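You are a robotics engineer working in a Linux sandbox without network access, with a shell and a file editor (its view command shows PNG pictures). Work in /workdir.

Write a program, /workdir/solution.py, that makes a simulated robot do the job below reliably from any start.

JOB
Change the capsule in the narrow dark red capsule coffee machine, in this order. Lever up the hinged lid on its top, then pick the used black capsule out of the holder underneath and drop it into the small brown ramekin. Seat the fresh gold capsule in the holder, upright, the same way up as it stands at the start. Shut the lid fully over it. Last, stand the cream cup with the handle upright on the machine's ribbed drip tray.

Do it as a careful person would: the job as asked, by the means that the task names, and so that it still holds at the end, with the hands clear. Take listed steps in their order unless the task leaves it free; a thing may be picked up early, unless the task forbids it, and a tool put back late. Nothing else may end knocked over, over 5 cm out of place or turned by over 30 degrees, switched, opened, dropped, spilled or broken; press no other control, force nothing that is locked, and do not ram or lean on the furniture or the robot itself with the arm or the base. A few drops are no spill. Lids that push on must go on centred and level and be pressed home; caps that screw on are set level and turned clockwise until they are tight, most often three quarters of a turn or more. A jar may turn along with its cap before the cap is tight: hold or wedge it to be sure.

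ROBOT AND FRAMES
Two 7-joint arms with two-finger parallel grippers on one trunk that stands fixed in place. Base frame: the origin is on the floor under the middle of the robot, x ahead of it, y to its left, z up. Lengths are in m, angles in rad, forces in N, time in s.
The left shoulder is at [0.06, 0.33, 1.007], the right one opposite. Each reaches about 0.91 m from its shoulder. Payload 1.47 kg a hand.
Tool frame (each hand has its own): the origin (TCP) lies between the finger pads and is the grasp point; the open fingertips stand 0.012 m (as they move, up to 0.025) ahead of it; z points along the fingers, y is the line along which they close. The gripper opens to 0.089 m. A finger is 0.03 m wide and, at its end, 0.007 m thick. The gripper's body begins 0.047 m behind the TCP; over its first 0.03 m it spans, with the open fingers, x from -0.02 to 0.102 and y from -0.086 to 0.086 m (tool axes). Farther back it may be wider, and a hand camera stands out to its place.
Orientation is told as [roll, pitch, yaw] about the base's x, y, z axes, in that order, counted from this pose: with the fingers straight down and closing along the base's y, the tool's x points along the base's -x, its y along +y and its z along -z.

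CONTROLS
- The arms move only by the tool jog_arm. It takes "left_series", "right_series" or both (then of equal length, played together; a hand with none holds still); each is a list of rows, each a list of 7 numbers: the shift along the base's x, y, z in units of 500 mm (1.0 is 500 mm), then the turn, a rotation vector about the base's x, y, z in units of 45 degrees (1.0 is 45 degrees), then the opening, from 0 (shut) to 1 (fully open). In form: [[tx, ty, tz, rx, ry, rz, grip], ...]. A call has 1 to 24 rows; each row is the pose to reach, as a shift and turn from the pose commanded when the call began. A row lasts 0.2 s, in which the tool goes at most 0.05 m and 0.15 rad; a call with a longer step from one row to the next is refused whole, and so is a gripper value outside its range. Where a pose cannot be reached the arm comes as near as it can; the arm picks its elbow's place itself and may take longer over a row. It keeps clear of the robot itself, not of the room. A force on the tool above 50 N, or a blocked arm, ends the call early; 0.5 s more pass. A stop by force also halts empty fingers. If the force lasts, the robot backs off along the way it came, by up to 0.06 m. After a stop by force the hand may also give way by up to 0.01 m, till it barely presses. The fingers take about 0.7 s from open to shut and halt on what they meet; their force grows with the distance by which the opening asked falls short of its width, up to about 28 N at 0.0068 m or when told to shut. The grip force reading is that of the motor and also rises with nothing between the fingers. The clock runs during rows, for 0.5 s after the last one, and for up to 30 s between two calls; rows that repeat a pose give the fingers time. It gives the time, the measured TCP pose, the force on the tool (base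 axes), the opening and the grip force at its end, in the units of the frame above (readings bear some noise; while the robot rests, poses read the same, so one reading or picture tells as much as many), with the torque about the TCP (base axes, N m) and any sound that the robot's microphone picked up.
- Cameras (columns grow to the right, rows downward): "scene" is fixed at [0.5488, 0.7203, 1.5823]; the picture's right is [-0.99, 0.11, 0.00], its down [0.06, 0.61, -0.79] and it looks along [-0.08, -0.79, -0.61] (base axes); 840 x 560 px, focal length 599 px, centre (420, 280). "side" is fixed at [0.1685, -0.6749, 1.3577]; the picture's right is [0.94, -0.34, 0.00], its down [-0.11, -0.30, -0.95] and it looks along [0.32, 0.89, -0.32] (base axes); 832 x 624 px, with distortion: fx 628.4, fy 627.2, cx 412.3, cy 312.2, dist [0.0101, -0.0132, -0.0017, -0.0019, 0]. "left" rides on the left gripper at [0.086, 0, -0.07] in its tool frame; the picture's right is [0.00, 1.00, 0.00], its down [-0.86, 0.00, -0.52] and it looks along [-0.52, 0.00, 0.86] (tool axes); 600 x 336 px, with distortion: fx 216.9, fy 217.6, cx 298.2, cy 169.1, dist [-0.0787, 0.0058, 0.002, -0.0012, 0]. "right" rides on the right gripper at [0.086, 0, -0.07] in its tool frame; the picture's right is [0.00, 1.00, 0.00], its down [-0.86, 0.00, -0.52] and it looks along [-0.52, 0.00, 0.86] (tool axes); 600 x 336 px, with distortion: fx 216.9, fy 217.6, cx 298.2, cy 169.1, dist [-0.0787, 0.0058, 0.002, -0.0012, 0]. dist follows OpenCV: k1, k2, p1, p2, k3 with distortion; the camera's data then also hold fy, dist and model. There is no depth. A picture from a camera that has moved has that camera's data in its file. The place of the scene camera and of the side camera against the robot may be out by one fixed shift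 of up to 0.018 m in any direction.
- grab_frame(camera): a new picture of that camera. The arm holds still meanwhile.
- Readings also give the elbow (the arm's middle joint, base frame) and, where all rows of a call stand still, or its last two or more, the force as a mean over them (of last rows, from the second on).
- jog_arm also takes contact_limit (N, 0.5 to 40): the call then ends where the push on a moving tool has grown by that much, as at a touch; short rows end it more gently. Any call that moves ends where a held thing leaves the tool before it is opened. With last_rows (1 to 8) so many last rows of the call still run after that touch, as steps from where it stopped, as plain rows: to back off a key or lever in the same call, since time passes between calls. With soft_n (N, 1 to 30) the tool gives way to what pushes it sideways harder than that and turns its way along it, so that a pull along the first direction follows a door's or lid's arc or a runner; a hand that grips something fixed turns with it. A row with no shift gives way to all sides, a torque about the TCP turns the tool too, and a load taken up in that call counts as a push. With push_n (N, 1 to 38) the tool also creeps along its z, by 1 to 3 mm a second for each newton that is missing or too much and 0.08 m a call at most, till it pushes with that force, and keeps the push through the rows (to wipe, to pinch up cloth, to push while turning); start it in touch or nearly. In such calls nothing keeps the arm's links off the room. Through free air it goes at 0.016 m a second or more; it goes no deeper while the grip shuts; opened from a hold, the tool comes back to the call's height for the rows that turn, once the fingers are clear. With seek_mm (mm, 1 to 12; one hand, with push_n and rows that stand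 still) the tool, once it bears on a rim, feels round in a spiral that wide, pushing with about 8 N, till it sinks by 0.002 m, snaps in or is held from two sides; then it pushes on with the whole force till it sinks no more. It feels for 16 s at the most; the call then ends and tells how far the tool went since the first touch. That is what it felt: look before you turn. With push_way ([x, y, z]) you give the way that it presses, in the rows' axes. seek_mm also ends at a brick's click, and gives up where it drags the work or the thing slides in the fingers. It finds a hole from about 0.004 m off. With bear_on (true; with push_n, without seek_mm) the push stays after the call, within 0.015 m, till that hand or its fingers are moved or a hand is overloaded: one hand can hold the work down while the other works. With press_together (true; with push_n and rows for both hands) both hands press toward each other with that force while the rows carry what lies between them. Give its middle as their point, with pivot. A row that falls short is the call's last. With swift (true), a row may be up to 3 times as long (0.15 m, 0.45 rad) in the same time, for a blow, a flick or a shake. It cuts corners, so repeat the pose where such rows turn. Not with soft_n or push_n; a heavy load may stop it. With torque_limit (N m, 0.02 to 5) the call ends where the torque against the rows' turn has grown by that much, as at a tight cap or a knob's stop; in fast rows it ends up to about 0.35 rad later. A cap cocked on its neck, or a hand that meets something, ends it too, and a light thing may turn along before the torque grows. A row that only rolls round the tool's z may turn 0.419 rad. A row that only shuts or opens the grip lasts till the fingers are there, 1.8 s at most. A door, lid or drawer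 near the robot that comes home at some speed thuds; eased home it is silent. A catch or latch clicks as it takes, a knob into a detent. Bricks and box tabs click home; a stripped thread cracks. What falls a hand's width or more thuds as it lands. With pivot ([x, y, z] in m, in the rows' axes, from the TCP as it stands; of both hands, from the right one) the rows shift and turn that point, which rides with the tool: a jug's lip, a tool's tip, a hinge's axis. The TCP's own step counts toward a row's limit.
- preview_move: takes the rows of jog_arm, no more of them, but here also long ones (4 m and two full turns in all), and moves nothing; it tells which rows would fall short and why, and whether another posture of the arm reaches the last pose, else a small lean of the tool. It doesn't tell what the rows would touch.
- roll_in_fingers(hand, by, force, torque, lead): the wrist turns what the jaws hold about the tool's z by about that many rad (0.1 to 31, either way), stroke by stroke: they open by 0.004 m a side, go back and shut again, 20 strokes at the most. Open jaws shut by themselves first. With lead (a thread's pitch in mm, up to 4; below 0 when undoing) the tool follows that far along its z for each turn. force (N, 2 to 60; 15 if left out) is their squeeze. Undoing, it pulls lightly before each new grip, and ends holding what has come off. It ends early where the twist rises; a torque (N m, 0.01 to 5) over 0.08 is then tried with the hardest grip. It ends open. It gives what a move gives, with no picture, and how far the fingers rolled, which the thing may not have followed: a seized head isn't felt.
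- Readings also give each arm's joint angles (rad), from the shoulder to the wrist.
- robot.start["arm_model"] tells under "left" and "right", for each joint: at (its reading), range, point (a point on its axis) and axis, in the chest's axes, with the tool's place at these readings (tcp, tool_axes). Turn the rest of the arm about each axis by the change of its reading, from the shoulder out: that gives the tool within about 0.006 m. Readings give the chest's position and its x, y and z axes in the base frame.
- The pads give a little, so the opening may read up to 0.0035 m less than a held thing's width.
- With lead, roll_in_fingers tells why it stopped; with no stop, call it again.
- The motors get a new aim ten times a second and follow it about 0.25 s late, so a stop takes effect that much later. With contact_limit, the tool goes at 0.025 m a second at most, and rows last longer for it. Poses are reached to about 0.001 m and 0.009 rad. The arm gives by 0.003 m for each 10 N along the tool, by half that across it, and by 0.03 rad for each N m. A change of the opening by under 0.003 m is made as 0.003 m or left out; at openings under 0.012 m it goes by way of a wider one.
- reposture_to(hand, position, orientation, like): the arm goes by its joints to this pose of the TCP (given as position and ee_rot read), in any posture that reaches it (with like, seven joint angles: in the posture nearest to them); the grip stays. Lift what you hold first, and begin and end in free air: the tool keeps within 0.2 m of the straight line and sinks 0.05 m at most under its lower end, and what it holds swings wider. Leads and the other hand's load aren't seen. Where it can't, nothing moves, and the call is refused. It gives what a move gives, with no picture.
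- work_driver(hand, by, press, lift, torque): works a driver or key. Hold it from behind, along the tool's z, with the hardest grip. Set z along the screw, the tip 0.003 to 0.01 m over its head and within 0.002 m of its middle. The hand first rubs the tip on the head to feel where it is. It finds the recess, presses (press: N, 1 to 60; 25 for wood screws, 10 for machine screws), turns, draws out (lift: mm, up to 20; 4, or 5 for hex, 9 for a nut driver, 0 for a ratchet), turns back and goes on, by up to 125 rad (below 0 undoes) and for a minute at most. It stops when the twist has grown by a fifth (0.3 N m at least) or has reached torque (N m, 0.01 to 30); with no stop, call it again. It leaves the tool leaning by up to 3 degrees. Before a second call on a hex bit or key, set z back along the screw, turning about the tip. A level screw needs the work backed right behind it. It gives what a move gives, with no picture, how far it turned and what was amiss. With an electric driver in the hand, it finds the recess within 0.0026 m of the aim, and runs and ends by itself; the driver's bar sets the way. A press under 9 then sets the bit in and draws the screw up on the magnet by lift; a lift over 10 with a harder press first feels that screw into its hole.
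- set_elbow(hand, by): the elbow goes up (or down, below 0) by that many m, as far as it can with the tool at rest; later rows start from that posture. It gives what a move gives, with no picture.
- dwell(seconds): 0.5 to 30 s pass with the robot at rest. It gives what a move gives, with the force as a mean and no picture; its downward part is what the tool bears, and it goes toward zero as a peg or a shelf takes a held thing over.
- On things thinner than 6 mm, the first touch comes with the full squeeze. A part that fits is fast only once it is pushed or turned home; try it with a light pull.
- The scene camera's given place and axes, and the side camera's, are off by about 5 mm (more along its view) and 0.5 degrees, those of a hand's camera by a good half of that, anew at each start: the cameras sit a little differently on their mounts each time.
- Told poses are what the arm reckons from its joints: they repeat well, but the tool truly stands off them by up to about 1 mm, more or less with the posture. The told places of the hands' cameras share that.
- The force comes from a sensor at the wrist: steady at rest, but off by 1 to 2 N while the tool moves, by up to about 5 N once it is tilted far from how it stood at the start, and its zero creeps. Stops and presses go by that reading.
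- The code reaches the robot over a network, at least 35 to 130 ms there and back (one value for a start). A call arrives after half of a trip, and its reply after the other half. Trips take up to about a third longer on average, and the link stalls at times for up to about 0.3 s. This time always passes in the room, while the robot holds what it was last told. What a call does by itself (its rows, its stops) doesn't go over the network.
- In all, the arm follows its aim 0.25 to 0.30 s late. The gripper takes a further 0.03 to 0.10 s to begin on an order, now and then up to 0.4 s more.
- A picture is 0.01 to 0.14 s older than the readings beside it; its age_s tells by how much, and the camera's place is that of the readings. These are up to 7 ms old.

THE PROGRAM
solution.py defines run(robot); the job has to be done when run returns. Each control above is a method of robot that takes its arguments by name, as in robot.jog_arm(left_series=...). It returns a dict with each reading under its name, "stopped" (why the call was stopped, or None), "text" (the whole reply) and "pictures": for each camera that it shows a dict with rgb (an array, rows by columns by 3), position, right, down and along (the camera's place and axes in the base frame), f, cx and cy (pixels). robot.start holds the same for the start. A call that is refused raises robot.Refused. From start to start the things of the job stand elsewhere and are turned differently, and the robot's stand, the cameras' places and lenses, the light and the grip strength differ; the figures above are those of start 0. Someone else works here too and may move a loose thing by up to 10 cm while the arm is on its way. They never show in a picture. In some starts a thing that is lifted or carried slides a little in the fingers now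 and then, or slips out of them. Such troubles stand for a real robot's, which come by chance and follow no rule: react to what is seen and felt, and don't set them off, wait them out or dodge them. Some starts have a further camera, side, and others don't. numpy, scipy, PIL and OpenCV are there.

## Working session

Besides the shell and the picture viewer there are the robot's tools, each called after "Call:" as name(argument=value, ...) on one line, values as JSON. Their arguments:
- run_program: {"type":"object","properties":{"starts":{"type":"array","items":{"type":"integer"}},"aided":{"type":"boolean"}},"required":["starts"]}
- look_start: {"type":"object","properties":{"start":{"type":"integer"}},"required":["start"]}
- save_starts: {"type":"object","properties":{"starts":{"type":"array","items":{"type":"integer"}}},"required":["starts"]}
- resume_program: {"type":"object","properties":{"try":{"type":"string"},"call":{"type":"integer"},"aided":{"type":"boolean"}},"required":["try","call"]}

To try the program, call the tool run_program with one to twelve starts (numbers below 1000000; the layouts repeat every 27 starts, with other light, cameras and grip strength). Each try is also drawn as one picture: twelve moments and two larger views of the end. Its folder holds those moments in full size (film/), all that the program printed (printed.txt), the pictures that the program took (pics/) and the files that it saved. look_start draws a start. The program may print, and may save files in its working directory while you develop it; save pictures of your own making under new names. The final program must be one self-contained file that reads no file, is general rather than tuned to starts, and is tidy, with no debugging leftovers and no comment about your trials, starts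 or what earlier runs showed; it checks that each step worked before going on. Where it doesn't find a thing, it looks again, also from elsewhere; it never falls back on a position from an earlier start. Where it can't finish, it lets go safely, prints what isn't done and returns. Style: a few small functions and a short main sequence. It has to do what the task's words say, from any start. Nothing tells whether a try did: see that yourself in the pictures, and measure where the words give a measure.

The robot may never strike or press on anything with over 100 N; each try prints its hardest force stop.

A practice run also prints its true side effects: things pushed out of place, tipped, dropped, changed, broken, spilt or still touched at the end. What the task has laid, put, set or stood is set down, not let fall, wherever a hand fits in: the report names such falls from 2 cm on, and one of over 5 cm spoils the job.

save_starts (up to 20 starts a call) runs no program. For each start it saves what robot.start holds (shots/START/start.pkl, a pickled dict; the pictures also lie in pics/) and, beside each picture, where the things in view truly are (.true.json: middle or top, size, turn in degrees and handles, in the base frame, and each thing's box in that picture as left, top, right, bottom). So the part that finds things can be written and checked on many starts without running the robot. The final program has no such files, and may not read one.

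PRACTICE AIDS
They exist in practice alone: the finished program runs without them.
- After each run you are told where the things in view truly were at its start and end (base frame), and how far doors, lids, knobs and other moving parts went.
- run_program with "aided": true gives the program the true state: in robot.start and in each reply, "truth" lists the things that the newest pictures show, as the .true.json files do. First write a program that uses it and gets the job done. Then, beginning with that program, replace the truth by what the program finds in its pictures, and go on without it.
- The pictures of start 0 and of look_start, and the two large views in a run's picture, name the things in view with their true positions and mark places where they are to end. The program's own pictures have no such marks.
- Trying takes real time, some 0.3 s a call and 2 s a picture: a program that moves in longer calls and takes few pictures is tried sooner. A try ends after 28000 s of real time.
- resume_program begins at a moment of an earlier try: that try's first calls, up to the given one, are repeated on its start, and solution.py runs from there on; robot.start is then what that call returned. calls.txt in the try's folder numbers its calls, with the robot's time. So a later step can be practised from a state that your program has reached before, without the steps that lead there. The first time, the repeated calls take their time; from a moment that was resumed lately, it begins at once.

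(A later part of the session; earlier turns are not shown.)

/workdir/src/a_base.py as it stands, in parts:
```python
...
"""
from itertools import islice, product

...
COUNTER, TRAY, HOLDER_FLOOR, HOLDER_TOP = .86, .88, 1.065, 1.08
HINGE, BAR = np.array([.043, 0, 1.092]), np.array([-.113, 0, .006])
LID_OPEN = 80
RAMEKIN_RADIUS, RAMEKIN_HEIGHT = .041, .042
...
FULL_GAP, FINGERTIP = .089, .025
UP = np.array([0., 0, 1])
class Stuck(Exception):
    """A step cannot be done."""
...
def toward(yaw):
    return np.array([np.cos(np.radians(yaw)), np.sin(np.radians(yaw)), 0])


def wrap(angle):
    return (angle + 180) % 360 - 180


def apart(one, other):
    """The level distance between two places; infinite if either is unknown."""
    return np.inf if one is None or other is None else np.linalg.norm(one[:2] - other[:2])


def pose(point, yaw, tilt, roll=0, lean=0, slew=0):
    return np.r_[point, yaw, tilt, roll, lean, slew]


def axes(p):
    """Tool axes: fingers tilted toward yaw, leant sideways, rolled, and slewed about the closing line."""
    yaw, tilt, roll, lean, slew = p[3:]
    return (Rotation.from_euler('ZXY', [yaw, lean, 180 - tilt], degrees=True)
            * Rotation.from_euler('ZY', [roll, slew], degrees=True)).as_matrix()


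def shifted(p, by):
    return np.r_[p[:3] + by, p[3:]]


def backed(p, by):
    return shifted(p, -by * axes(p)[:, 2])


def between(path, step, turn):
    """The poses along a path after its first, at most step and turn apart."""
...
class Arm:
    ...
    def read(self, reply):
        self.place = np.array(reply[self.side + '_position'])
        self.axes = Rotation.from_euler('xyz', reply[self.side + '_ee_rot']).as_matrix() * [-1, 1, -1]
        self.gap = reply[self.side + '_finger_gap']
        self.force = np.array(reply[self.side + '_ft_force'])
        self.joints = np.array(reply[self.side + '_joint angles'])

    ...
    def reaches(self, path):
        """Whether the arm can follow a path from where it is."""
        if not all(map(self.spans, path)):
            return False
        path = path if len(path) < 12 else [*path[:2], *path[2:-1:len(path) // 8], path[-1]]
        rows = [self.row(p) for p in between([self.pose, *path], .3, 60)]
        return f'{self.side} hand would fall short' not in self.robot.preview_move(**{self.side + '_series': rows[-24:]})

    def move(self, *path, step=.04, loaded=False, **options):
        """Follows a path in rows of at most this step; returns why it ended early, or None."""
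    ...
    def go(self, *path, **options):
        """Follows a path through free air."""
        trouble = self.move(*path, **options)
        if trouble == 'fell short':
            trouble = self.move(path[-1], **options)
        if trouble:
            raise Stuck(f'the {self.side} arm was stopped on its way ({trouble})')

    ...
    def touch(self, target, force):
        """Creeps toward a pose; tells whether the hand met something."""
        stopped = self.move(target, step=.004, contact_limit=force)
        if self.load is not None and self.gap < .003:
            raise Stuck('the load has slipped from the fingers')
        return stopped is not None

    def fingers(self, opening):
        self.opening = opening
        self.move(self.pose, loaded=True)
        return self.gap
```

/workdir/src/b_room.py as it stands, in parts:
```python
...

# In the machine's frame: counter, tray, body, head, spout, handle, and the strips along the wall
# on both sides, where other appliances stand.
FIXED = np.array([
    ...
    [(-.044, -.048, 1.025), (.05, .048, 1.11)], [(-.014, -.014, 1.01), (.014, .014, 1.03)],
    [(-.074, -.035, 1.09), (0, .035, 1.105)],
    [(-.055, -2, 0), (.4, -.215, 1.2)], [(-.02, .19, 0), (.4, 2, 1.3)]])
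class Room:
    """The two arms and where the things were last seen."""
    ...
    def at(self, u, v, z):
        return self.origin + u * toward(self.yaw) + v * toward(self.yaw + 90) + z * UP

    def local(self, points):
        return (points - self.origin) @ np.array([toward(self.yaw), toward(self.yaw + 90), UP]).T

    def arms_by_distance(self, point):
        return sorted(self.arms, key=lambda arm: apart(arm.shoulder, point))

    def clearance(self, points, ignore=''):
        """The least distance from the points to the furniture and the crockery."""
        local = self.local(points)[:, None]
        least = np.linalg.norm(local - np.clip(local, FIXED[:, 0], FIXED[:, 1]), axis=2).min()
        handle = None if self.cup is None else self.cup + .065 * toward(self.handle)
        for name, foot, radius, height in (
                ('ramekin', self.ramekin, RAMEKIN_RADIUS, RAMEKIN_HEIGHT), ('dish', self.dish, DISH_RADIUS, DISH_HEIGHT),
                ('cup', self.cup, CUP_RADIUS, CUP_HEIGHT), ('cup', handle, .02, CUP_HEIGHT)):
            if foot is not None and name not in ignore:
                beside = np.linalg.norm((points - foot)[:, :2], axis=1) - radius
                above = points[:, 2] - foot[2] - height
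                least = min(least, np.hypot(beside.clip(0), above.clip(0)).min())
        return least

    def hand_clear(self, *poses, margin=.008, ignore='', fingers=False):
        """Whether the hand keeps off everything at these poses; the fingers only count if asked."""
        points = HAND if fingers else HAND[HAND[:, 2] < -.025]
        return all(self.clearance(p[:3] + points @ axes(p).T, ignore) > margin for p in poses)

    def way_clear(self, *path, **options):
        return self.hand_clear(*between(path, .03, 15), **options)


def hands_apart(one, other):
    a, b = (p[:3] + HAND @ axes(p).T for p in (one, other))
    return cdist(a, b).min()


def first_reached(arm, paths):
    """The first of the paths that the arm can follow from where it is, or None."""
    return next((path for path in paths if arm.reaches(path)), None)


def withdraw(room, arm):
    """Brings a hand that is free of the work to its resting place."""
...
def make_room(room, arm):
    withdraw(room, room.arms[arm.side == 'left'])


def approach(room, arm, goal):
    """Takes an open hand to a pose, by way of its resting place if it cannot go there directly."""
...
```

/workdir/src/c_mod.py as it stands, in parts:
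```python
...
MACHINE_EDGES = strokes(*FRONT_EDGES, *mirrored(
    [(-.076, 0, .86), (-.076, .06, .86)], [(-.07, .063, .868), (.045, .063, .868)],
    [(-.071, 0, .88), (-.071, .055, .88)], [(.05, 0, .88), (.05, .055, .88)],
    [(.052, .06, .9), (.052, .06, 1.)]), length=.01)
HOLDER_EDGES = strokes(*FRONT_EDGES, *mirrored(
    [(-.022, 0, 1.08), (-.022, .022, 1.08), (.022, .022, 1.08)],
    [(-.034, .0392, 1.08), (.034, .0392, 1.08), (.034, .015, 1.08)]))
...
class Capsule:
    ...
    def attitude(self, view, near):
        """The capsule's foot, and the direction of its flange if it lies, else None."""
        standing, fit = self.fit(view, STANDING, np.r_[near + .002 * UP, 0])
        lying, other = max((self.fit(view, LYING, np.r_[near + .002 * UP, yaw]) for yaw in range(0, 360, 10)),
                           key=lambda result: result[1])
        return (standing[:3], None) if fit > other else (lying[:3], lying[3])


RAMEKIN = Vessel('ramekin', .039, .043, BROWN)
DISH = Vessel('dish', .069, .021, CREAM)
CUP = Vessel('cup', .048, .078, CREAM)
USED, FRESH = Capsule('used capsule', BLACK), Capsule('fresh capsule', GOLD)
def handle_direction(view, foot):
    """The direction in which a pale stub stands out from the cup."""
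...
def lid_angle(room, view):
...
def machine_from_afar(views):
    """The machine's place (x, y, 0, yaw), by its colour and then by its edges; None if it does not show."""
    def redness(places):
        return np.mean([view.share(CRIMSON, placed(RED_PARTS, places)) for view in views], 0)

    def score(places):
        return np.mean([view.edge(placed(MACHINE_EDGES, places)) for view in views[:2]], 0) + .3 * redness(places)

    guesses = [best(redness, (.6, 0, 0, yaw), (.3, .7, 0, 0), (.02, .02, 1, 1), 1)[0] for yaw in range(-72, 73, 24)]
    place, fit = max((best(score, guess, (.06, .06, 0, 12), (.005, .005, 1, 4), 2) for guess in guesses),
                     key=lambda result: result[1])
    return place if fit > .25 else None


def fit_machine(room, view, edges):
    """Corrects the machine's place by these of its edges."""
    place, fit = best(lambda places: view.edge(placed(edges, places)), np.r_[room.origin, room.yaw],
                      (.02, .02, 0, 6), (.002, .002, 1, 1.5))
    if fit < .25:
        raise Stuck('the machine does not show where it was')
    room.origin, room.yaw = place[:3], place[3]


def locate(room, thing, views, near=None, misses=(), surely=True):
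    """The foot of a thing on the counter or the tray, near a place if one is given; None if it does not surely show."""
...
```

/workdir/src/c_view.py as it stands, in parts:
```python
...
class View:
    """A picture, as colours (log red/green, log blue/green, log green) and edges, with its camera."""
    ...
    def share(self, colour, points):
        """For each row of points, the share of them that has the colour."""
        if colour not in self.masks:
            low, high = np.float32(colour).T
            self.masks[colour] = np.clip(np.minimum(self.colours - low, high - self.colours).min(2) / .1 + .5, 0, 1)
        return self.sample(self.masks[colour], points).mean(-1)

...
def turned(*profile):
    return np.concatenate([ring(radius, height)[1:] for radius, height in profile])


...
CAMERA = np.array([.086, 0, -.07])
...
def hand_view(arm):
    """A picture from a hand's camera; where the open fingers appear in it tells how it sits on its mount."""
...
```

```bash
cd /workdir && cat > src/c_find.py <<'E'
# ---------------------------------------------------------------- looking for things

def survey(room, aside=0):
    """Views the counter from both hands and the scene camera; empty hands are held high for it."""
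    for arm in room.arms:
        if arm.load is None:
            withdraw(room, arm)
    for arm in room.arms:
        if arm.load is None and (aside or arm.opening < FULL_GAP):
            arm.opening = FULL_GAP
            arm.go(shifted(arm.rest, (0, aside, 0)))
    room.views = [*map(hand_view, room.arms), View(room.robot.grab_frame(camera='scene')['pictures']['scene'])]
    return room.views


def look_pose(point, yaw, slant, distance):
    """The pose in which a hand's camera sees a point, clear of the fingers, at a slant from straight above."""
    p = pose(point, yaw, slant - 19)
    slant = np.radians(slant)
    return shifted(p, distance * (np.cos(slant) * UP - np.sin(slant) * toward(yaw)) - axes(p) @ CAMERA)


def close_views(room, thing, foot):
    """Views of a thing from close by, the steepest first."""
    for arm in room.arms_by_distance(foot):
        make_room(room, arm)
        for slant, turn in product((5, 20, 35, 50), (15, 45, 75, 105)):
            p = look_pose(foot + .75 * thing.height * UP, arm.bearing(foot) + arm.sign * turn, slant, thing.distance)
            if room.hand_clear(p, margin=.02, fingers=True) and arm.reaches([p]):
                approach(room, arm, p)
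                yield hand_view(arm)


def find(room, thing, guess=None):
    """Makes sure of a thing from close by, trying the likeliest places in turn; returns that view and its foot."""
    misses = []
    for _ in range(5):
        guess = locate(room, thing, room.views, misses=misses) if guess is None else guess
        if guess is None:
            break
        foot = None
        for view in islice(close_views(room, thing, guess), 2):
            foot = locate(room, thing, [view], guess)
            if foot is not None:
                break
        if apart(foot, guess) < .04:
            return view, foot
        misses.append(guess)
        guess = foot
    raise Stuck(f'the {thing.name} is not to be seen')


def find_cup(room, guess):
    view, foot = find(room, CUP, guess)
    room.cup, room.handle = foot, handle_direction(view, foot)


def look_round(room, aside):
    """Surveys the counter and takes a closer look at what is not where it was."""
    views = survey(room, aside)
    place = machine_from_afar(views)
    if apart(place, room.origin) > .015 or abs(place[3] - room.yaw) > 5:
        room.origin, room.yaw = place[:3], place[3]
    room.dish, cup, ramekin = (locate(room, thing, views) for thing in (DISH, CUP, RAMEKIN))
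    if apart(cup, room.cup) > .03:
        find_cup(room, room.cup if cup is None else cup)
    if apart(ramekin, room.ramekin) > .03:
        _, room.ramekin = find(room, RAMEKIN, room.ramekin if ramekin is None else ramekin)


def look_at_front(room):
    """Measures the machine's place and the lid's angle from straight in front; returns that view."""
    arm = room.arms_by_distance(room.origin)[0]
    approach(room, arm, pose(room.at(-.15, 0, 1.17), room.yaw, 35))
    view = hand_view(arm)
    fit_machine(room, view, MACHINE_EDGES)
    angle = lid_angle(room, view)
    room.lid = 0 if angle < 8 else LID_OPEN if angle > 68 else angle
    return view


def check_unmoved(room, arm, thing, foot, tolerance):
    if apart(locate(room, thing, [hand_view(arm)], foot, surely=False), foot) > tolerance:
        raise Stuck(f'the {thing.name} has been moved')


E
python3 - <<'E'
s=open('src/c_mod.py').read()
s=s.replace('''by its colour and then by its edges; None if it does not show."""''','''by its colour and then by its edges."""''')
s=s.replace('''    return place if fit > .25 else None
''','''    if fit < .25:
        raise Stuck('the machine is not to be seen')
    return place
''')
open('src/c_mod.py','w').write(s)
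s=open('src/b_room.py').read()
s=s.replace('''                above = points[:, 2] - foot[2] - height
                least = min(least, np.hypot(beside.clip(0), above.clip(0)).min())''','''                above = points[:, 2] - foot[2] - height
                least = min(least, np.hypot(beside if name == 'dish' else beside.clip(0), above.clip(0)).min())''')
s=s.replace("the furniture and the crockery.","the furniture, the ramekin, the cup and the rim of the dish.")
s=s.replace("counter, tray, body, head, spout, handle, and the strips along the wall\n# on both sides, where other appliances stand.","counter, tray, body, head, spout, the lid shut and open, and the strips\n# along the wall on both sides, where other appliances stand.")
s=s.replace("[(-.074, -.035, 1.09), (0, .035, 1.105)],","[(-.074, -.035, 1.09), (0, .035, 1.105)], [(.015, -.045, 1.09), (.075, .045, 1.215)],")
open('src/b_room.py','w').write(s)
E
cat > src/d_steps.py <<'E'
# ---------------------------------------------------------------- the lid

def bar_pose(room, arm, angle):
    """The pinch on the lid's bar, with the wrist slewed toward the arm's own side."""
    bar = HINGE + Rotation.from_euler('y', angle, degrees=True).apply(BAR)
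    return backed(pose(room.at(*bar), room.yaw, 93 - .51 * angle, -90 * arm.sign, slew=25), .012)


def swing_lid(room, arm, angle):
    angles = np.linspace(room.lid, angle, int(abs(angle - room.lid) / 8) + 2)
    arm.move(*[bar_pose(room, arm, a) for a in angles[1:]], step=.013, loaded=True)
    room.lid = angle


def pinch_bar(room, arm):
    grasp = bar_pose(room, arm, room.lid)
    withdraw(room, arm)
    arm.opening = .032
    arm.go(backed(grasp, .09), backed(grasp, .035))
    arm.go(grasp, step=.01, contact_limit=5)
    arm.fingers(.016)
    if not .005 < arm.fingers(0) < .016:
        raise Stuck('the fingers missed the bar of the lid')


def release_bar(arm):
    arm.fingers(.032)
    arm.go(backed(arm.pose, .07), step=.02)


def touch_tray(room, arm, lifter):
    """Sets shut fingers on a front corner of the drip tray; returns the pose from which they came."""
    tip = room.at(-.055, .04 * arm.sign, TRAY)
    angles = [*product((28, 22, 35), (40, 30, 50), (15, 45, 75)), *product((55, 50), (10, 25, 40), (90, 120))]
    presses = [backed(pose(tip, room.yaw - arm.sign * yaw, tilt, -arm.sign * roll), FINGERTIP + .004)
               for tilt, yaw, roll in angles]
    paths = ([shifted(p, .1 * UP - .09 * toward(p[3])), shifted(p, .025 * UP), p] for p in presses
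             if hands_apart(p, bar_pose(room, lifter, 0)) > .015)
    path = first_reached(arm, (path for path in paths if room.way_clear(*path, margin=.005)))
    if path is None:
        raise Stuck('no way to hold the machine down')
    arm.opening = 0
    arm.go(*path[:2])
    if not arm.touch(shifted(path[2], -.015 * UP), 4):
        raise Stuck('the drip tray was not felt')
    return path[0]


def pull_bar(arm, force):
    """Pulls the pinched bar upward with up to this force; returns the height by which it has come along."""
    start = arm.place[2]
    for _ in range(14):
        stopped = arm.move(shifted(arm.pose, .005 * UP + .0003 * arm.force * [1, 1, 0]), loaded=True)
        if stopped or arm.force[2] < -force or arm.gap < .004 or arm.place[2] > start + .014:
            break
    return arm.place[2] - start


def release_catch(room, lifter, holder):
    """The machine is lighter than its catch is stiff, so one hand bears on it while the other pulls."""
    pinch, shut = lifter.pose, lifter.place[2]
    for _ in range(3):
        holder.move(*[holder.pose] * 10, loaded=True, push_n=28, push_way=[0, 0, -1], bear_on=True)
        if pull_bar(lifter, 45) > .014 and lifter.gap > .004:
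            room.lid += np.degrees(np.arcsin((lifter.place[2] - shut) / -BAR[0]))
            return
        lifter.move(pinch, step=.01, loaded=True)
        room.robot.set_elbow(hand=lifter.side, by=-.025)
    raise Stuck('the catch of the lid does not give')


def open_lid(room):
    lifter, holder = room.arms_by_distance(room.origin)
    look_at_front(room)
    if room.lid < LID_OPEN:
        withdraw(room, lifter)
        way_back = touch_tray(room, holder, lifter)
        pinch_bar(room, lifter)
        if room.lid == 0:
            release_catch(room, lifter, holder)
        swing_lid(room, lifter, LID_OPEN)
        release_bar(lifter)
        holder.move(shifted(holder.pose, .04 * UP), step=.008)
        holder.go(way_back)
        look_at_front(room)
    return room.lid == LID_OPEN


def shut_lid(room):
    arm = room.arms_by_distance(room.origin)[0]
    look_at_front(room)
    pinch_bar(room, arm)
    arm.clicked = False
    swing_lid(room, arm, min(room.lid, 8))
    for angle in range(int(room.lid) - 4, -24, -2):
        if arm.move(bar_pose(room, arm, angle), loaded=True) or arm.clicked or arm.force[2] > 44:
            break
    arm.move(bar_pose(room, arm, 0), step=.01, loaded=True)
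    latched = arm.clicked or pull_bar(arm, 5) < .014 and arm.gap > .004
    release_bar(arm)
    look_at_front(room)
    return latched and room.lid == 0


# ---------------------------------------------------------------- the capsules

CAPSULE_TILT, CAPSULE_GAP, CAPSULE_MIDDLE = 30, .04, .013


def standing_grasp(foot, yaw, tilt):
    """The pose that has the lower corners of the fingertips beside the middle of a standing capsule."""
    p = pose(foot + CAPSULE_MIDDLE * UP - .002 * toward(yaw), yaw, tilt)
    return shifted(p, -axes(p) @ (.015, 0, FINGERTIP))


def over_holder(room, height, u=0, v=0):
    return standing_grasp(room.at(u, v, HOLDER_FLOOR + height), room.yaw, CAPSULE_TILT)


def holding(arm, point, yaw, tilt):
    """The pose in which the hand's load is at a point."""
    p = pose(point, yaw, tilt)
    return shifted(p, -axes(p) @ arm.load)


def grip(arm, point, least, most):
    """Shuts the fingers on a thing at this point, whose width has to lie between the bounds."""
    if not least < arm.fingers(0) < most:
        raise Stuck('the fingers have missed')
    arm.load = (point - arm.place) @ arm.axes


def release(arm, opening):
    arm.fingers(opening)
    arm.load = None


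def look_into_holder(room, arm):
    """Measures the machine's place from above the holder; returns that view and the capsule in it, or None."""
    approach(room, arm, over_holder(room, .068, -.03))
    view = hand_view(arm)
    fit_machine(room, view, HOLDER_EDGES)
    middle = room.at(0, 0, HOLDER_FLOOR) + turned((.006, .014), (.006, .02))
    return view, next((capsule for capsule in (USED, FRESH) if view.share(capsule.colour, middle[None])[0] > .4), None)


def take_from_holder(room, arm):
    arm.opening = CAPSULE_GAP
    arm.go(over_holder(room, .02))
    arm.touch(over_holder(room, -.006), 2)
    arm.go(shifted(arm.pose, .001 * UP))
    grip(arm, room.at(0, 0, HOLDER_FLOOR + CAPSULE_MIDDLE), .015, .039)
    arm.go(over_holder(room, .012), over_holder(room, .028), over_holder(room, .028, -.095), step=.015)


def capsule_grasps(room, arm, foot, heading):
    """Poses in which to take a capsule from the counter; the first for a lying one serves to stand it up."""
    bearing = arm.bearing(foot)
    if heading is None:
        yaws = sorted(bearing + arm.sign * np.arange(0, 91, 10), key=lambda yaw: abs(yaw - room.yaw))
        return [standing_grasp(foot, yaw, tilt) for tilt, yaw in product((CAPSULE_TILT, 45, 55, 10), yaws)]
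    middle, least = foot + .012 * UP - .007 * toward(heading), bearing + 25 * arm.sign - 30
    yaws = least + (heading + np.array([0, 180, 90, 270, 45, 135, 225, 315]) - least) % 360
    return [backed(pose(middle + slide * toward(yaw), yaw, tilt), .018)
            for slide, tilt, yaw in product((0, -.009, .009), (18, 0, 35, 50), yaws)]


def pick_up(room, arm, capsule, foot, heading):
    """Takes a capsule that stands (heading None) or lies on the counter."""
    make_room(room, arm)
    grasps = (p for p in capsule_grasps(room, arm, foot, heading) if room.hand_clear(p, margin=.004, fingers=True))
    paths = ([backed(shifted(p, .04 * UP), .04), shifted(p, .025 * UP), p] for p in grasps)
    path = first_reached(arm, (path for path in paths if room.way_clear(arm.pose, *path)))
    if path is None:
        raise Stuck(f'the {capsule.name} is out of reach')
    arm.opening = CAPSULE_GAP if heading is None else .048
    arm.go(*path[:2])
    check_unmoved(room, arm, capsule, foot, .02)
    if arm.touch(shifted(path[2], -.001 * UP if heading is None else -.006 * UP), 2):
        if arm.place[2] > path[2][2] + .012:
            raise Stuck(f'something is in the way of the {capsule.name}')
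        arm.go(shifted(arm.pose, .002 * UP))
    grip(arm, foot + CAPSULE_MIDDLE * UP, .012, .042)
    arm.go(shifted(arm.pose, .015 * UP), step=.015)


def low_way(room, start, end):
    """The stops of the lowest straight way between two poses on which a held capsule touches nothing."""
    for height in np.arange(.93, 1.06, .008):
        stops = [np.r_[p[:2], height, p[3:]] for p in (start, end)]
        way = between([stops[0], *stops], .03, 15)
        if room.hand_clear(*way, margin=.012) and room.clearance(np.array(way)[:, :3] - .02 * UP) > .03:
            return stops
    return None


def set_down_paths(room, arm, tilts):
    for tilt, v, u, turn in product(tilts, sorted(np.arange(-.25, .3, .05), key=abs), (-.15, -.19), (20, 50)):
        spot = room.at(u, v, COUNTER)
        down = holding(arm, spot + .02 * UP, arm.bearing(spot) + arm.sign * turn + 180 * (tilt < 0), tilt)
        if room.clearance(spot[None] + .05 * UP) > .049 and room.hand_clear(down, fingers=True, margin=.004):
            way = low_way(room, arm.pose, down)
            if way:
                yield [*way, shifted(down, .012 * UP)]


def set_down(room, arm, *tilts):
    """Puts a held capsule down at a free spot in front of the machine."""
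    path = first_reached(arm, set_down_paths(room, arm, tilts))
    if path is None:
        raise Stuck('no place to put the capsule down')
    arm.go(*path, step=.025)
    arm.touch(shifted(arm.pose, -.03 * UP), 2)
    release(arm, .048)
    arm.go(backed(shifted(arm.pose, .01 * UP), .06), step=.015)


def drop_paths(room, arm):
    """Ways to bring a held capsule into the ramekin, the lowest first."""
    bearing = arm.bearing(room.ramekin)
    yaws = sorted(np.arange(-15, 91, 15) * arm.sign + bearing, key=lambda yaw: abs(yaw - room.yaw))
    for height, tilt, yaw in product((.036, .048, .06), (20, 30, 10, 40, 50), yaws):
        drop = holding(arm, room.ramekin + height * UP, yaw, tilt)
        if room.hand_clear(drop, ignore='ramekin'):
            u, v, _ = room.local(drop[:3])
            way = low_way(room, arm.pose, np.r_[room.at(min(u, -.1), v, 0), drop[3:]])
            if way:
                yield [*way, np.r_[drop[:2], max(way[1][2], drop[2] + .025), drop[3:]], drop]


def drop_in_ramekin(room, arm):
    for _ in range(4):
        path = first_reached(arm, drop_paths(room, arm))
        if path is None:
            raise Stuck('the ramekin is out of reach')
        down, gate, above, drop = path
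        arm.go(down, gate, above, step=.025)
        seen = locate(room, RAMEKIN, [hand_view(arm)], room.ramekin)
        if apart(seen, room.ramekin) < .012:
            arm.touch(shifted(drop, seen - room.ramekin), 2)
            if apart(locate(room, RAMEKIN, [hand_view(arm)], seen, surely=False), seen) < .015:
                release(arm, .04)
                arm.go(shifted(above, .02 * UP), shifted(gate, .05 * UP), step=.025)
                return
            arm.go(above)
        arm.go(gate)
        room.ramekin = locate(room, RAMEKIN, survey(room))
        if room.ramekin is None:
            break
    raise Stuck('the ramekin is not where it was seen')


def lies_in_ramekin(room):
    view, room.ramekin = find(room, RAMEKIN, room.ramekin)
    return apart(locate(room, USED, [view], room.ramekin), room.ramekin) < RAMEKIN_RADIUS - .008


def remove_used_capsule(room):
    arm = room.arms_by_distance(room.origin)[0]
    if look_into_holder(room, arm)[1] is USED:
        take_from_holder(room, arm)
    elif lies_in_ramekin(room):
        return True
    else:
        view, foot = find(room, USED)
        arm = room.arms_by_distance(foot)[0]
        pick_up(room, arm, USED, *USED.attitude(view, foot))
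    drop_in_ramekin(room, arm)
    return lies_in_ramekin(room)


def lower_into_holder(room, arm):
    """Lowers the held capsule by touch, a little to the side where its flange meets the holder's rim."""
    front = over_holder(room, .03, -.095)
    way = low_way(room, arm.pose, front)
    if way is None:
        raise Stuck('no way to the holder')
    arm.go(*way, front, step=.03)
    arm.go(over_holder(room, .03), step=.02)
    fit_machine(room, hand_view(arm), HOLDER_EDGES)
    for u, v in ((0, 0), (.004, 0), (-.004, 0), (0, .003), (0, -.003)):
        arm.go(over_holder(room, .024, u, v))
        arm.touch(over_holder(room, -.006, u, v), 2)
        if arm.place[2] < over_holder(room, .009)[2]:
            release(arm, arm.gap + .005)
            arm.go(over_holder(room, .02, u, v), step=.01)
            return
        arm.go(over_holder(room, .024, u, v))
    raise Stuck('the fresh capsule does not go into the holder')


def stands_in_holder(room, view):
    seat = room.at(0, 0, HOLDER_FLOOR - .002)
    foot, heading = FRESH.attitude(view, seat)
    return heading is None and apart(foot, seat) < .007


def seat_fresh_capsule(room):
    arm = room.arms_by_distance(room.origin)[0]
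    view, capsule = look_into_holder(room, arm)
    if capsule is None:
        view, foot = find(room, FRESH)
        foot, heading = FRESH.attitude(view, foot)
        pick_up(room, arm, FRESH, foot, heading)
        if heading is not None and abs(wrap(arm.pose[3] - heading)) < 5 and arm.pose[4] > 10:
            set_down(room, arm, arm.pose[4] - 82, arm.pose[4] - 73)
            return False
        if heading is not None or abs(arm.pose[4] - CAPSULE_TILT) > 5:
            set_down(room, arm, arm.pose[4])
            return False
        lower_into_holder(room, arm)
        view, capsule = look_into_holder(room, arm)
    if capsule is None or capsule is FRESH and stands_in_holder(room, view):
        return capsule is FRESH
    take_from_holder(room, arm)
    set_down(room, arm, CAPSULE_TILT)
    return False


E
python3 - <<'E'
old=open('old/src_pre_wire/d_steps.py').read()
a=old.index('# ---------------------------------------------------------------- the cup'); b=old.index('def view_cup')
s=old[a:b]+'''def carry_cup(room, arm, path):
    above, grasp, *carry, place = path
    arm.opening = .032
    arm.go(shifted(above, .03 * UP), above)
    check_unmoved(room, arm, CUP, room.cup, .008)
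    if arm.touch(grasp, 3) and arm.place[2] > grasp[2] + .005:
        raise Stuck('something is in the way of the cup')
    grip(arm, room.cup, .003, .02)
    arm.go(*carry, step=.03)
    arm.touch(shifted(place, -.01 * UP), 3)
    room.cup, room.handle = arm.place + arm.axes @ arm.load, room.handle + place[3] - grasp[3]
    release(arm, .026)
    arm.go(backed(arm.pose, .07), step=.015)


def stands_on_tray(room):
    foot = locate(room, CUP, [look_at_front(room)], room.at(-.023, 0, TRAY))
    return apart(foot, room.at(-.018, 0, TRAY)) < .028


def serve_cup(room):
    if stands_on_tray(room):
        return True
    _, room.ramekin = find(room, RAMEKIN, room.ramekin)
    find_cup(room, room.cup)
    arm = room.arms_by_distance(room.cup)[0]
    make_room(room, arm)
    path = first_reached(arm, chain(ways_to_tray(room, arm, (room.cup, room.handle)), ways_to_stage(room, arm)))
    if path is None:
        raise Stuck('no way to carry the cup')
    carry_cup(room, arm, path)
    return stands_on_tray(room)


# ---------------------------------------------------------------- the job

def let_go(room, arm):
    """Sets down what a hand still holds, opens it and takes it out of the way."""
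    if arm.load is not None and arm.gap > .003:
        u, v, z = room.local(arm.pose[:3])
        if z > HOLDER_TOP:
            arm.move(*[np.r_[room.at(min(u, limit), v, 1.137), arm.pose[3:]] for limit in (u, -.13)], step=.015)
        arm.move(np.r_[arm.pose[:2], COUNTER, arm.pose[3:]], step=.005, contact_limit=2)
    if arm.opening == 0 and arm.gap > .003:
        arm.fingers(arm.gap + .02)
    arm.load = None
    if arm.opening < FULL_GAP:
        arm.move(backed(arm.pose, .06), step=.015)
    withdraw(room, arm)


def persevere(room, step):
    """Repeats a step, after a look round from changing places, till it tells that it is done."""
    for aside in (0, 0, .1, -.1, 0, .05, -.05):
        try:
            look_round(room, aside)
            if step(room):
                return True
        except (Stuck, room.robot.Refused) as trouble:
            print(f'{step.__name__}: {trouble}')
            for arm in sorted(room.arms, key=lambda arm: -arm.place[2]):
                with suppress(room.robot.Refused):
                    let_go(room, arm)
    return False


def run(robot):
    room = Room(robot)
    steps = [open_lid, remove_used_capsule, seat_fresh_capsule, shut_lid, serve_cup]
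    while steps and persevere(room, steps[0]):
        steps.pop(0)
    for arm in room.arms:
        with suppress(robot.Refused):
            withdraw(room, arm)
    print('Not done: ' + ', '.join(step.__name__.replace('_', ' ') for step in steps) if steps else 'Done.')
'''
open('src/d_steps.py','a').write(s)
s=open('src/a_base.py').read()
s=s.replace("from itertools import islice, product","from contextlib import suppress\nfrom itertools import chain, islice, product")
open('src/a_base.py','w').write(s)
E
cat > src/z_dev.py <<'E'


# ---- dev
import pickle,sys,time
np.set_printoptions(precision=4,suppress=True,linewidth=200)
FAULT=None
class Spy:
    def __init__(s,robot):
        s.r=robot; s.start=robot.start; s.Refused=robot.Refused; s.n=0; s.T={}; s.log=open('log.txt','w'); s.k=0; s.prev=0; s.last={}; s.pic=None; s.see(robot.start,'start')
    def see(s,r,name):
        if r.get('truth'):
            names=[t['name'] for t in r['truth']]
            for i,t in enumerate(r['truth']):
                n=t['name']
                if n=='coffee capsule':
                    old={k:np.array(s.T[k]['centre']) for k in('used','gold') if k in s.T}
                    if 'gold' not in old: n='gold'
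                    elif names.count(n)==2:
                        o=[u for u in r['truth'] if u['name']==n and u is not t][0]; d=lambda x,k:np.linalg.norm(old[k]-x['centre']) if k in old else 0
                        n='gold' if min(d(t,'gold'),d(o,'used') if 'used' in old else 9)<=min(d(o,'gold'),d(t,'used') if 'used' in old else 9) else 'used'
                    else: n='used' if 'used' not in old and np.linalg.norm(old['gold']-t['centre'])>.15 else min(old,key=lambda k:np.linalg.norm(old[k]-t['centre']))
                s.T[n]=t
    def say(s,*a): print('   ',*a,file=s.log,flush=True)
    def __getattr__(s,name):
        def call(**kw):
            f=sys._getframe(1); who=[]
            while f and f.f_code.co_name!='persevere': who.append(f.f_code.co_name); f=f.f_back
            who=[w for w in who if w not in('move','<genexpr>','<listcomp>','reaches','go','first_reached','hand_view','w','close_views','approach','make_room')]
            r=FAULT(s,name,kw,who) if FAULT else None
            if r is None: r=getattr(s.r,name)(**kw)
            s.n+=1; s.see(r,name); tag=who[0] if who else ''; who='<'.join(who[:2])
            if name=='preview_move':
                s.prev+=1; sh=[str(v)[:90] for k,v in r.items() if 'short' in k]
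                if sh: print(s.n,'preview',who,sh,file=s.log,flush=True)
                return r
            h='left' if 'left_series' in kw or kw.get('camera',kw.get('hand'))=='left' else 'right'
            now={k[-6:]:(f"{np.round(t.get('centre',t.get('top')),3).tolist()}/{t.get('tilt','')}/{t.get('yaw','')}" if 'now' not in t else f"{t['now']}") for k,t in s.T.items() if k in('used','gold','ramekin','breakfast cup','capsule holder','capsule machine lid','capsule dish')}
            tr=' '.join(k+v for k,v in now.items() if s.last.get(k)!=v).replace(', ',','); s.last=now
            if name=='grab_frame':
                cam=kw['camera']; s.k+=1; p=dict(r['pictures'][cam]); p['png']=cv2.imencode('.png',p.pop('rgb'))[1]; p['T']=dict(s.T); p['cam']=cam
                s.pic=p,f'p{s.k:02d}_{tag}_{cam}.pkl'; pickle.dump(p,open(s.pic[1],'wb'))
                print(s.n,'pic',s.k,cam,who,tr,file=s.log,flush=True); return r
            print(s.n,f"{r['t']:.1f}",name[:3],h[0],who,np.array(r[h+'_position']),'F',np.round(r[h+'_ft_force'],1),'o',round(np.linalg.norm(r[('left' if h=='right' else 'right')+'_ft_force'])),'g',r[h+'_finger_gap'],'q',np.round(r[h+'_joint angles'],1),str(r['stopped'] or '').replace('stopped in row','STOP').replace('the force on the tool changed by as much as was asked','touch').split('; the comm')[0][:150],[l[:80] for l in r['text'].split('\n') if l.startswith('heard')] or '',tr,file=s.log,flush=True)
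            return r
        return call
SPY=[]; LAST=[0]
def true(name):
    T=SPY[0].T; k={'cup':'breakfast cup','dish':'capsule dish','used capsule':'used','fresh capsule':'gold','machine':'capsule holder'}.get(name,name)
    if k not in T: return None,None
    t=T[k]
    if name=='machine': return np.array(t['top']),t['yaw']+90
    return np.r_[t['centre'][:2],t['foot_top_z'][0]]-(.0165*toward(t['yaw']) if name=='cup' else 0),t['yaw']
def err(name,p):
    t=true(name)[0]
    return None if p is None else np.round(p[:3],3) if t is None else 'err '+str(np.round((p[:2]-t[:2])*1000,1))
def spied(name,after,owner=None):
    f=getattr(owner,name) if owner else globals()[name]
    def w(*a,**k):
        r=f(*a,**k); after(r,*a,**k); return r
    w.__name__=name
    setattr(owner,name,w) if owner else globals().__setitem__(name,w)
def _hv(r,arm):
    p,f=SPY[0].pic; p['mount']=arm.mount; p['tcp']=arm.pose; p['gap']=arm.gap; pickle.dump(p,open(f,'wb'))
spied('hand_view',_hv)
spied('best',lambda r,*a,**k:LAST.__setitem__(0,round(float(r[1]),2)))
spied('locate',lambda r,room,thing,views,*a,**k:SPY[0].say('LOC',thing.name,len(views),err(thing.name,r),LAST[0]))
spied('machine_from_afar',lambda r,v:SPY[0].say('AFAR',err('machine',r),round(r[3]-(true('machine')[1] or 0),1)))
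spied('fit_machine',lambda r,room,v,e:SPY[0].say('FIT','front' if e is MACHINE_EDGES else 'holder',err('machine',room.origin),round(room.yaw-(true('machine')[1] or 0),1),LAST[0]))
spied('lid_angle',lambda r,*a:SPY[0].say('LID',r,SPY[0].T.get('capsule machine lid',{}).get('now')))
spied('handle_direction',lambda r,*a:SPY[0].say('HANDLE',r,true('cup')[1]))
spied('attitude',lambda r,c,*a:SPY[0].say('ATT',c.name,err(c.name,r[0]),r[1],{k:v for k,v in SPY[0].T.get('gold' if c is FRESH else 'used',{}).items() if k not in('name','box','size')}),Capsule)
spied('look_into_holder',lambda r,*a:SPY[0].say('HOLDER',r[1] and r[1].name))
_init=Stuck.__init__
Stuck.__init__=lambda s,m:(_init(s,m),SPY[0].say('STUCK',m))[0]
_run=run
def run(robot):
    s=Spy(robot); SPY[:]=[s]; t=time.time(); _run(s); print('calls',s.n,'previews',s.prev,'real',round(time.time()-t))
E
cat > mk.sh <<'E'
cd /workdir/src; ALL="a_base.py b_room.py c_view.py c_mod.py c_find.py d_steps.py"
case $1 in dev) cat $ALL z_dev.py $2;; final) cat $ALL;; esac > ../solution.py; cd ..; python3 -m py_compile solution.py
E
git -C /workdir status >/dev/null 2>&1; mv src/c_stub.py old/; sh mk.sh dev; python3 -m pyflakes solution.py 2>&1 | head; wc -l solution.py
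```

```text
python3.13: No module named pyflakes
1164 solution.py
```

Call:
run_program(starts=[0,16,7], aided=true)

```text
start 0: the program ran to its end; ended at 601 s after 422 calls; force stops 0; side effects: none; picture: runs/015_start0/film.png
truly, at the start (base frame, m): capsule machine lid middle [0.673, 0.14, 1.097], turned to -0.0 degrees (shut 0.0, open 80.0); ramekin middle [0.475, 0.042, 0.881], turned 22.0 degrees; coffee capsule middle [0.51, 0.285, 0.877], turned 180.0 degrees; capsule holder top [0.685, 0.14, 1.065], turned -90.0 degrees; breakfast cup middle [0.478, -0.168, 0.898], turned 11.0 degrees; capsule machine drip tray top [0.672, 0.14, 0.88], turned -90.0 degrees
truly, at the end (base frame, m): capsule machine lid middle [0.724, 0.141, 1.147], turned to 79.9 degrees (shut 0.0, open 80.0); coffee capsule middle [0.475, 0.039, 0.877], turned 175.0 degrees; ramekin middle [0.475, 0.042, 0.881], turned 22.0 degrees; coffee capsule middle [0.539, 0.141, 0.873], turned 163.0 degrees; capsule holder top [0.686, 0.141, 1.065], turned -90.0 degrees; breakfast cup middle [0.478, -0.168, 0.898], turned 11.0 degrees; capsule machine drip tray top [0.673, 0.141, 0.88], turned -90.0 degrees; capsule dish middle [0.55, 0.29, 0.871], turned 180.0 degrees
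truly, parts that move: capsule machine lid turns from 0 (shut) to 80 (open) degrees: -0 at the start, -0 to 80 on the way, 79.9 at the end; coffee machine switch turns from -7 (shut) to 7 (open) degrees: -7 at the start, -7 to -7 on the way, -7 at the end; coffee machine lid turns from 0 (shut) to 100 (open) degrees: -0 at the start, -0 to -0 on the way, -0 at the end; capsule machine power switch turns from 0 (shut) to 50 (open) degrees: 0 at the start, 0 to 0.1 on the way, 0.1 at the end; candle drawer slides from 0 (shut) to 328 (open) mm: 0 at the start, 0 to 0 on the way, 0 at the end; long coffee button slides from 0 (shut) to 3 (open) mm: -0 at the start, -0 to -0 on the way, -0 at the end; kettle lid turns from 0 (shut) to 82 (open) degrees: -0 at the start, -0 to -0 on the way, -0 at the end; kettle switch turns from 0 (shut) to 14 (open) degrees: 0 at the start, 0 to 0 on the way, 0 at the end
remove_used_capsule: the used capsule is out of reach
remove_used_capsule: the used capsule is out of reach
seat_fresh_capsule: the fresh capsule has been moved
Not done: seat fresh capsule, shut lid, serve cup
calls 422 previews 87 real 1318

start 16: the program ran to its end; ended at 507 s after 355 calls; force stops 0; side effects: none; picture: runs/015_start16/film.png
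truly, at the start (base frame, m): capsule machine lid middle [0.61, -0.412, 1.097], turned to -0.0 degrees (shut 0.0, open 80.0); ramekin middle [0.395, -0.421, 0.881], turned -108.0 degrees; coffee capsule middle [0.598, -0.194, 0.877], turned 135.0 degrees; capsule holder top [0.619, -0.421, 1.065], turned -135.0 degrees; breakfast cup middle [0.165, -0.546, 0.898], turned -58.0 degrees; capsule machine drip tray top [0.61, -0.412, 0.88], turned -135.0 degrees
truly, at the end (base frame, m): capsule machine lid middle [0.646, -0.449, 1.147], turned to 78.5 degrees (shut 0.0, open 80.0); coffee capsule middle [0.388, -0.416, 0.877], turned 127.0 degrees; ramekin middle [0.395, -0.421, 0.881], turned -108.0 degrees; coffee capsule middle [0.516, -0.316, 0.873], turned -50.0 degrees; capsule holder top [0.62, -0.423, 1.065], turned -135.0 degrees; breakfast cup middle [0.165, -0.546, 0.898], turned -58.0 degrees; capsule machine drip tray top [0.611, -0.413, 0.88], turned -135.0 degrees
truly, parts that move: capsule machine lid turns from 0 (shut) to 80 (open) degrees: -0 at the start, -0 to 78.6 on the way, 78.5 at the end; coffee machine switch turns from -7 (shut) to 7 (open) degrees: -7 at the start, -7 to -7 on the way, -7 at the end; kettle switch turns from 0 (shut) to 14 (open) degrees: 0 at the start, 0 to 0 on the way, 0 at the end; coffee machine lid turns from 0 (shut) to 100 (open) degrees: -0 at the start, -0 to -0 on the way, -0 at the end; kettle lid turns from 0 (shut) to 82 (open) degrees: -0 at the start, -0 to -0 on the way, -0 at the end; tea towel drawer slides from 0 (shut) to 328 (open) mm: -0 at the start, -0 to -0 on the way, -0 at the end; long coffee button slides from 0 (shut) to 3 (open) mm: -0 at the start, -0 to -0 on the way, -0 at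 the end; espresso button slides from 0 (shut) to 3 (open) mm: -0 at the start, -0 to -0 on the way, -0 at the end
seat_fresh_capsule: the right arm was stopped on its way (stopped in row 5 (right hand): the held thing left the tool; the commanded pose is now the measured one)
Not done: seat fresh capsule, shut lid, serve cup
calls 355 previews 65 real 1116

start 7: the program ran to its end; ended at 513 s after 348 calls; force stops 0; side effects: none; picture: runs/015_start7/film.png
truly, at the start (base frame, m): capsule machine lid middle [0.673, 0.04, 1.097], turned to -0.0 degrees (shut 0.0, open 80.0); ramekin middle [0.57, -0.25, 0.881], turned -176.0 degrees; coffee capsule middle [0.51, 0.185, 0.877], turned 180.0 degrees; capsule holder top [0.685, 0.04, 1.065], turned -90.0 degrees; breakfast cup middle [0.443, -0.372, 0.898], turned 107.0 degrees; capsule machine drip tray top [0.672, 0.04, 0.88], turned -90.0 degrees
truly, at the end (base frame, m): capsule machine lid middle [0.724, 0.041, 1.147], turned to 79.9 degrees (shut 0.0, open 80.0); coffee capsule middle [0.566, -0.242, 0.877], turned 147.0 degrees; ramekin middle [0.57, -0.25, 0.881], turned -176.0 degrees; coffee capsule middle [0.538, 0.043, 0.873], turned 131.0 degrees; capsule holder top [0.686, 0.041, 1.065], turned -90.0 degrees; breakfast cup middle [0.443, -0.372, 0.898], turned 107.0 degrees; capsule machine drip tray top [0.673, 0.041, 0.88], turned -90.0 degrees; blender lid middle [0.77, 0.34, 1.222], turned -90.0 degrees
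truly, parts that move: capsule machine lid turns from 0 (shut) to 80 (open) degrees: -0 at the start, -0 to 80 on the way, 79.9 at the end; coffee machine switch turns from -7 (shut) to 7 (open) degrees: -7 at the start, -7 to -7 on the way, -7 at the end; kettle switch turns from 0 (shut) to 14 (open) degrees: 0 at the start, 0 to 0 on the way, 0 at the end; kettle lid turns from 0 (shut) to 82 (open) degrees: -0 at the start, -0 to -0 on the way, -0 at the end; coffee machine lid turns from 0 (shut) to 100 (open) degrees: -0 at the start, -0 to -0 on the way, -0 at the end; tea towel drawer slides from 0 (shut) to 328 (open) mm: -0 at the start, -0 to -0 on the way, -0 at the end; candle drawer slides from 0 (shut) to 328 (open) mm: 0 at the start, 0 to 0 on the way, 0 at the end; long coffee button slides from 0 (shut) to 3 (open) mm: -0 at the start, -0 to -0 on the way, -0 at the end
seat_fresh_capsule: the fresh capsule has been moved
seat_fresh_capsule: the fresh capsule has been moved
Not done: seat fresh capsule, shut lid, serve cup
calls 348 previews 68 real 1126
```

```bash
cd /workdir && grep -v " jog \| rep " runs/015_start7/log.txt | cut -c1-260 | head -120
```

```text
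5 pic 1 left survey<look_round 
6 pic 2 right survey<look_round 
7 pic 3 scene survey<look_round 
    AFAR err [-2.5  2.5] 0.0
    LOC dish 3 [0.54  0.188 0.86 ] 0.46
    LOC cup 3 err [0.7 0.3] 0.36
    LOC ramekin 3 err [-13.5 -12.5] 0.51
11 pic 4 right find<find_cup 
    LOC cup 1 err [-0.3  1.3] 0.39
    HANDLE 108 107.0
15 pic 5 right find<look_round 
    LOC ramekin 1 err [-0.5  0.5] 0.41
21 pic 6 left look_at_front<open_lid 
    FIT front err [-2.5  0. ] 0.0 0.44
    LID 5 -0.0
48 pic 7 left look_at_front<open_lid used[0.686,0.041,1.078]/0/180.0
    FIT front err [-3.   0.5] -0.4 0.42
    LID 74 80.0
54 pic 8 left survey<look_round 
55 pic 9 right survey<look_round 
56 pic 10 scene survey<look_round 
    AFAR err [-3.5  1.5] 0.0
    LOC dish 3 err [-10.   -1.6] 0.46
    LOC cup 3 err [0.4 0.8] 0.38
    LOC ramekin 3 err [-14.  -11.7] 0.59
59 pic 11 left look_into_holder<remove_used_capsule 
    FIT holder err [-1.5  0.5] -0.4 0.41
    HOLDER used capsule
68 pic 12 left drop_in_ramekin<remove_used_capsule 
    LOC ramekin 1 err [ 2.5 -0.5] 0.42
70 pic 13 left drop_in_ramekin<remove_used_capsule 
    LOC ramekin 1 err [ 3.5 -0.5] 0.32
79 pic 14 right find<lies_in_ramekin 
    LOC ramekin 1 err [ 1.5 -0.5] 0.39
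    LOC used capsule 1 err [ 0.5 -3.5] 0.69
84 pic 15 left survey<look_round 
85 pic 16 right survey<look_round 
86 pic 17 scene survey<look_round 
    AFAR err [-3.5  1.5] 2.0
    LOC dish 3 err [-9.5 -1.6] 0.46
    LOC cup 3 err [-0.1  0.8] 0.37
    LOC ramekin 3 err [-13.5 -11.7] 0.55
89 pic 18 left look_into_holder<seat_fresh_capsule 
    FIT holder err [-1.5  0. ] -0.4 0.4
    HOLDER None
    LOC fresh capsule 3 err [-6.6 -0.8] 1.22
95 pic 19 left find<seat_fresh_capsule 
    LOC fresh capsule 1 err [-1.5  2.2] 0.99
    ATT fresh capsule err [-0.5  0.2] None {'centre': [0.51, 0.185, 0.877], 'yaw': 180.0, 'tilt': 0, 'foot_top_z': [0.864, 0.891]}
98 pic 20 left check_unmoved<pick_up 
    LOC fresh capsule 1 err [20.5  0. ] 0.96
    STUCK the fresh capsule has been moved
104 pic 21 left survey<look_round 
105 pic 22 right survey<look_round 
106 pic 23 scene survey<look_round 
    AFAR err [-3.5  1.5] 0.0
    LOC dish 3 err [-9.5 -2.1] 0.46
    LOC cup 3 err [-0.1  1.3] 0.37
    LOC ramekin 3 err [-12.5 -11.2] 0.55
109 pic 24 left look_into_holder<seat_fresh_capsule 
    FIT holder err [-1.5  0. ] -0.8 0.39
    HOLDER None
    LOC fresh capsule 3 err [-6.6  2.4] 1.21
115 pic 25 left find<seat_fresh_capsule 
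    LOC fresh capsule 1 err [-2.6  1.3] 0.99
    ATT fresh capsule err [-0.6 -0.2] None {'centre': [0.51, 0.185, 0.877], 'yaw': 180.0, 'tilt': 0, 'foot_top_z': [0.864, 0.891]}
118 pic 26 left check_unmoved<pick_up 
    LOC fresh capsule 1 err [13.4  1.6] 0.96
124 pic 27 left lower_into_holder<seat_fresh_capsule gold[0.686,0.041,1.11]/0/177.0
    FIT holder err [1. 0.] -0.4 0.4
131 pic 28 left look_into_holder<seat_fresh_capsule 
    FIT holder err [-1.5  0.5] -0.8 0.4
    HOLDER fresh capsule
    ATT fresh capsule err [-7.  0.] 170.0 {'centre': [0.688, 0.041, 1.078], 'yaw': 177.0, 'tilt': 0, 'foot_top_z': [1.065, 1.092]}
147 pic 29 left survey<look_round 
148 pic 30 right survey<look_round 
149 pic 31 scene survey<look_round 
    AFAR err [-3.5  4. ] 0.0
    LOC dish 3 err [-9.6 -1.6] 0.45
    LOC cup 3 err [0.1 1.3] 0.35
    LOC ramekin 3 err [-11.5 -10.9] 0.52
155 pic 32 left look_into_holder<seat_fresh_capsule 
    FIT holder err [-1.5 -0.5] -0.4 0.39
    HOLDER None
    LOC fresh capsule 3 err [-5.5  2.5] 1.28
161 pic 33 left find<seat_fresh_capsule 
    LOC fresh capsule 1 err [-3.5 -1.5] 0.98
    ATT fresh capsule err [-0.5 -0. ] None {'centre': [0.538, 0.043, 0.873], 'yaw': 167.0, 'tilt': 0, 'foot_top_z': [0.86, 0.887]}
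164 pic 34 left check_unmoved<pick_up 
    LOC fresh capsule 1 err [7.7 2.4] 0.96
    STUCK the fresh capsule has been moved
171 pic 35 left survey<look_round 
172 pic 36 right survey<look_round 
173 pic 37 scene survey<look_round 
    AFAR err [-3.5  1.5] 0.0
    LOC dish 3 err [-9.5 -1.6] 0.45
    LOC cup 3 err [-14.2 -14.1] 0.32
    LOC ramekin 3 err [-13.5 -11.7] 0.56
179 pic 38 left look_into_holder<seat_fresh_capsule 
    FIT holder err [-1.5  0. ] -0.4 0.39
    HOLDER None
    LOC fresh capsule 3 err [-9.3  3.4] 1.28
185 pic 39 left find<seat_fresh_capsule 
    LOC fresh capsule 1 err [-3.3  2.4] 1.0
    ATT fresh capsule err [-1.3  0.9] None {'centre': [0.473, 0.065, 0.873], 'yaw': 171.0, 'tilt': 0, 'foot_top_z': [0.86, 0.887]}
188 pic 40 left check_unmoved<pick_up 
    LOC fresh capsule 1 err [-0.3  0.9] 0.94
194 pic 41 left lower_into_holder<seat_fresh_capsule gold[0.685,0.041,1.108]/0/173.0
    FIT holder err [0.5 0. ] -0.4 0.39
201 pic 42 left look_into_holder<seat_fresh_capsule 
    FIT holder err [-2.   0.5] -0.8 0.4
    HOLDER fresh capsule
    ATT fresh capsule err [-7.  0.] 170.0 {'centre': [0.687, 0.041, 1.078], 'yaw': 173.0, 'tilt': 0, 'foot_top_z': [1.065, 1.092]}
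216 pic 43 left survey<look_round 
217 pic 44 right survey<look_round 
218 pic 45 scene survey<look_round 
    AFAR err [-3.5  1.5] 0.0
    LOC dish 3 err [-9.1 -1.6] 0.45
    LOC cup 3 err [0.6 1.3] 0.38
    LOC ramekin 3 err [-13.  -11.9] 0.55
```

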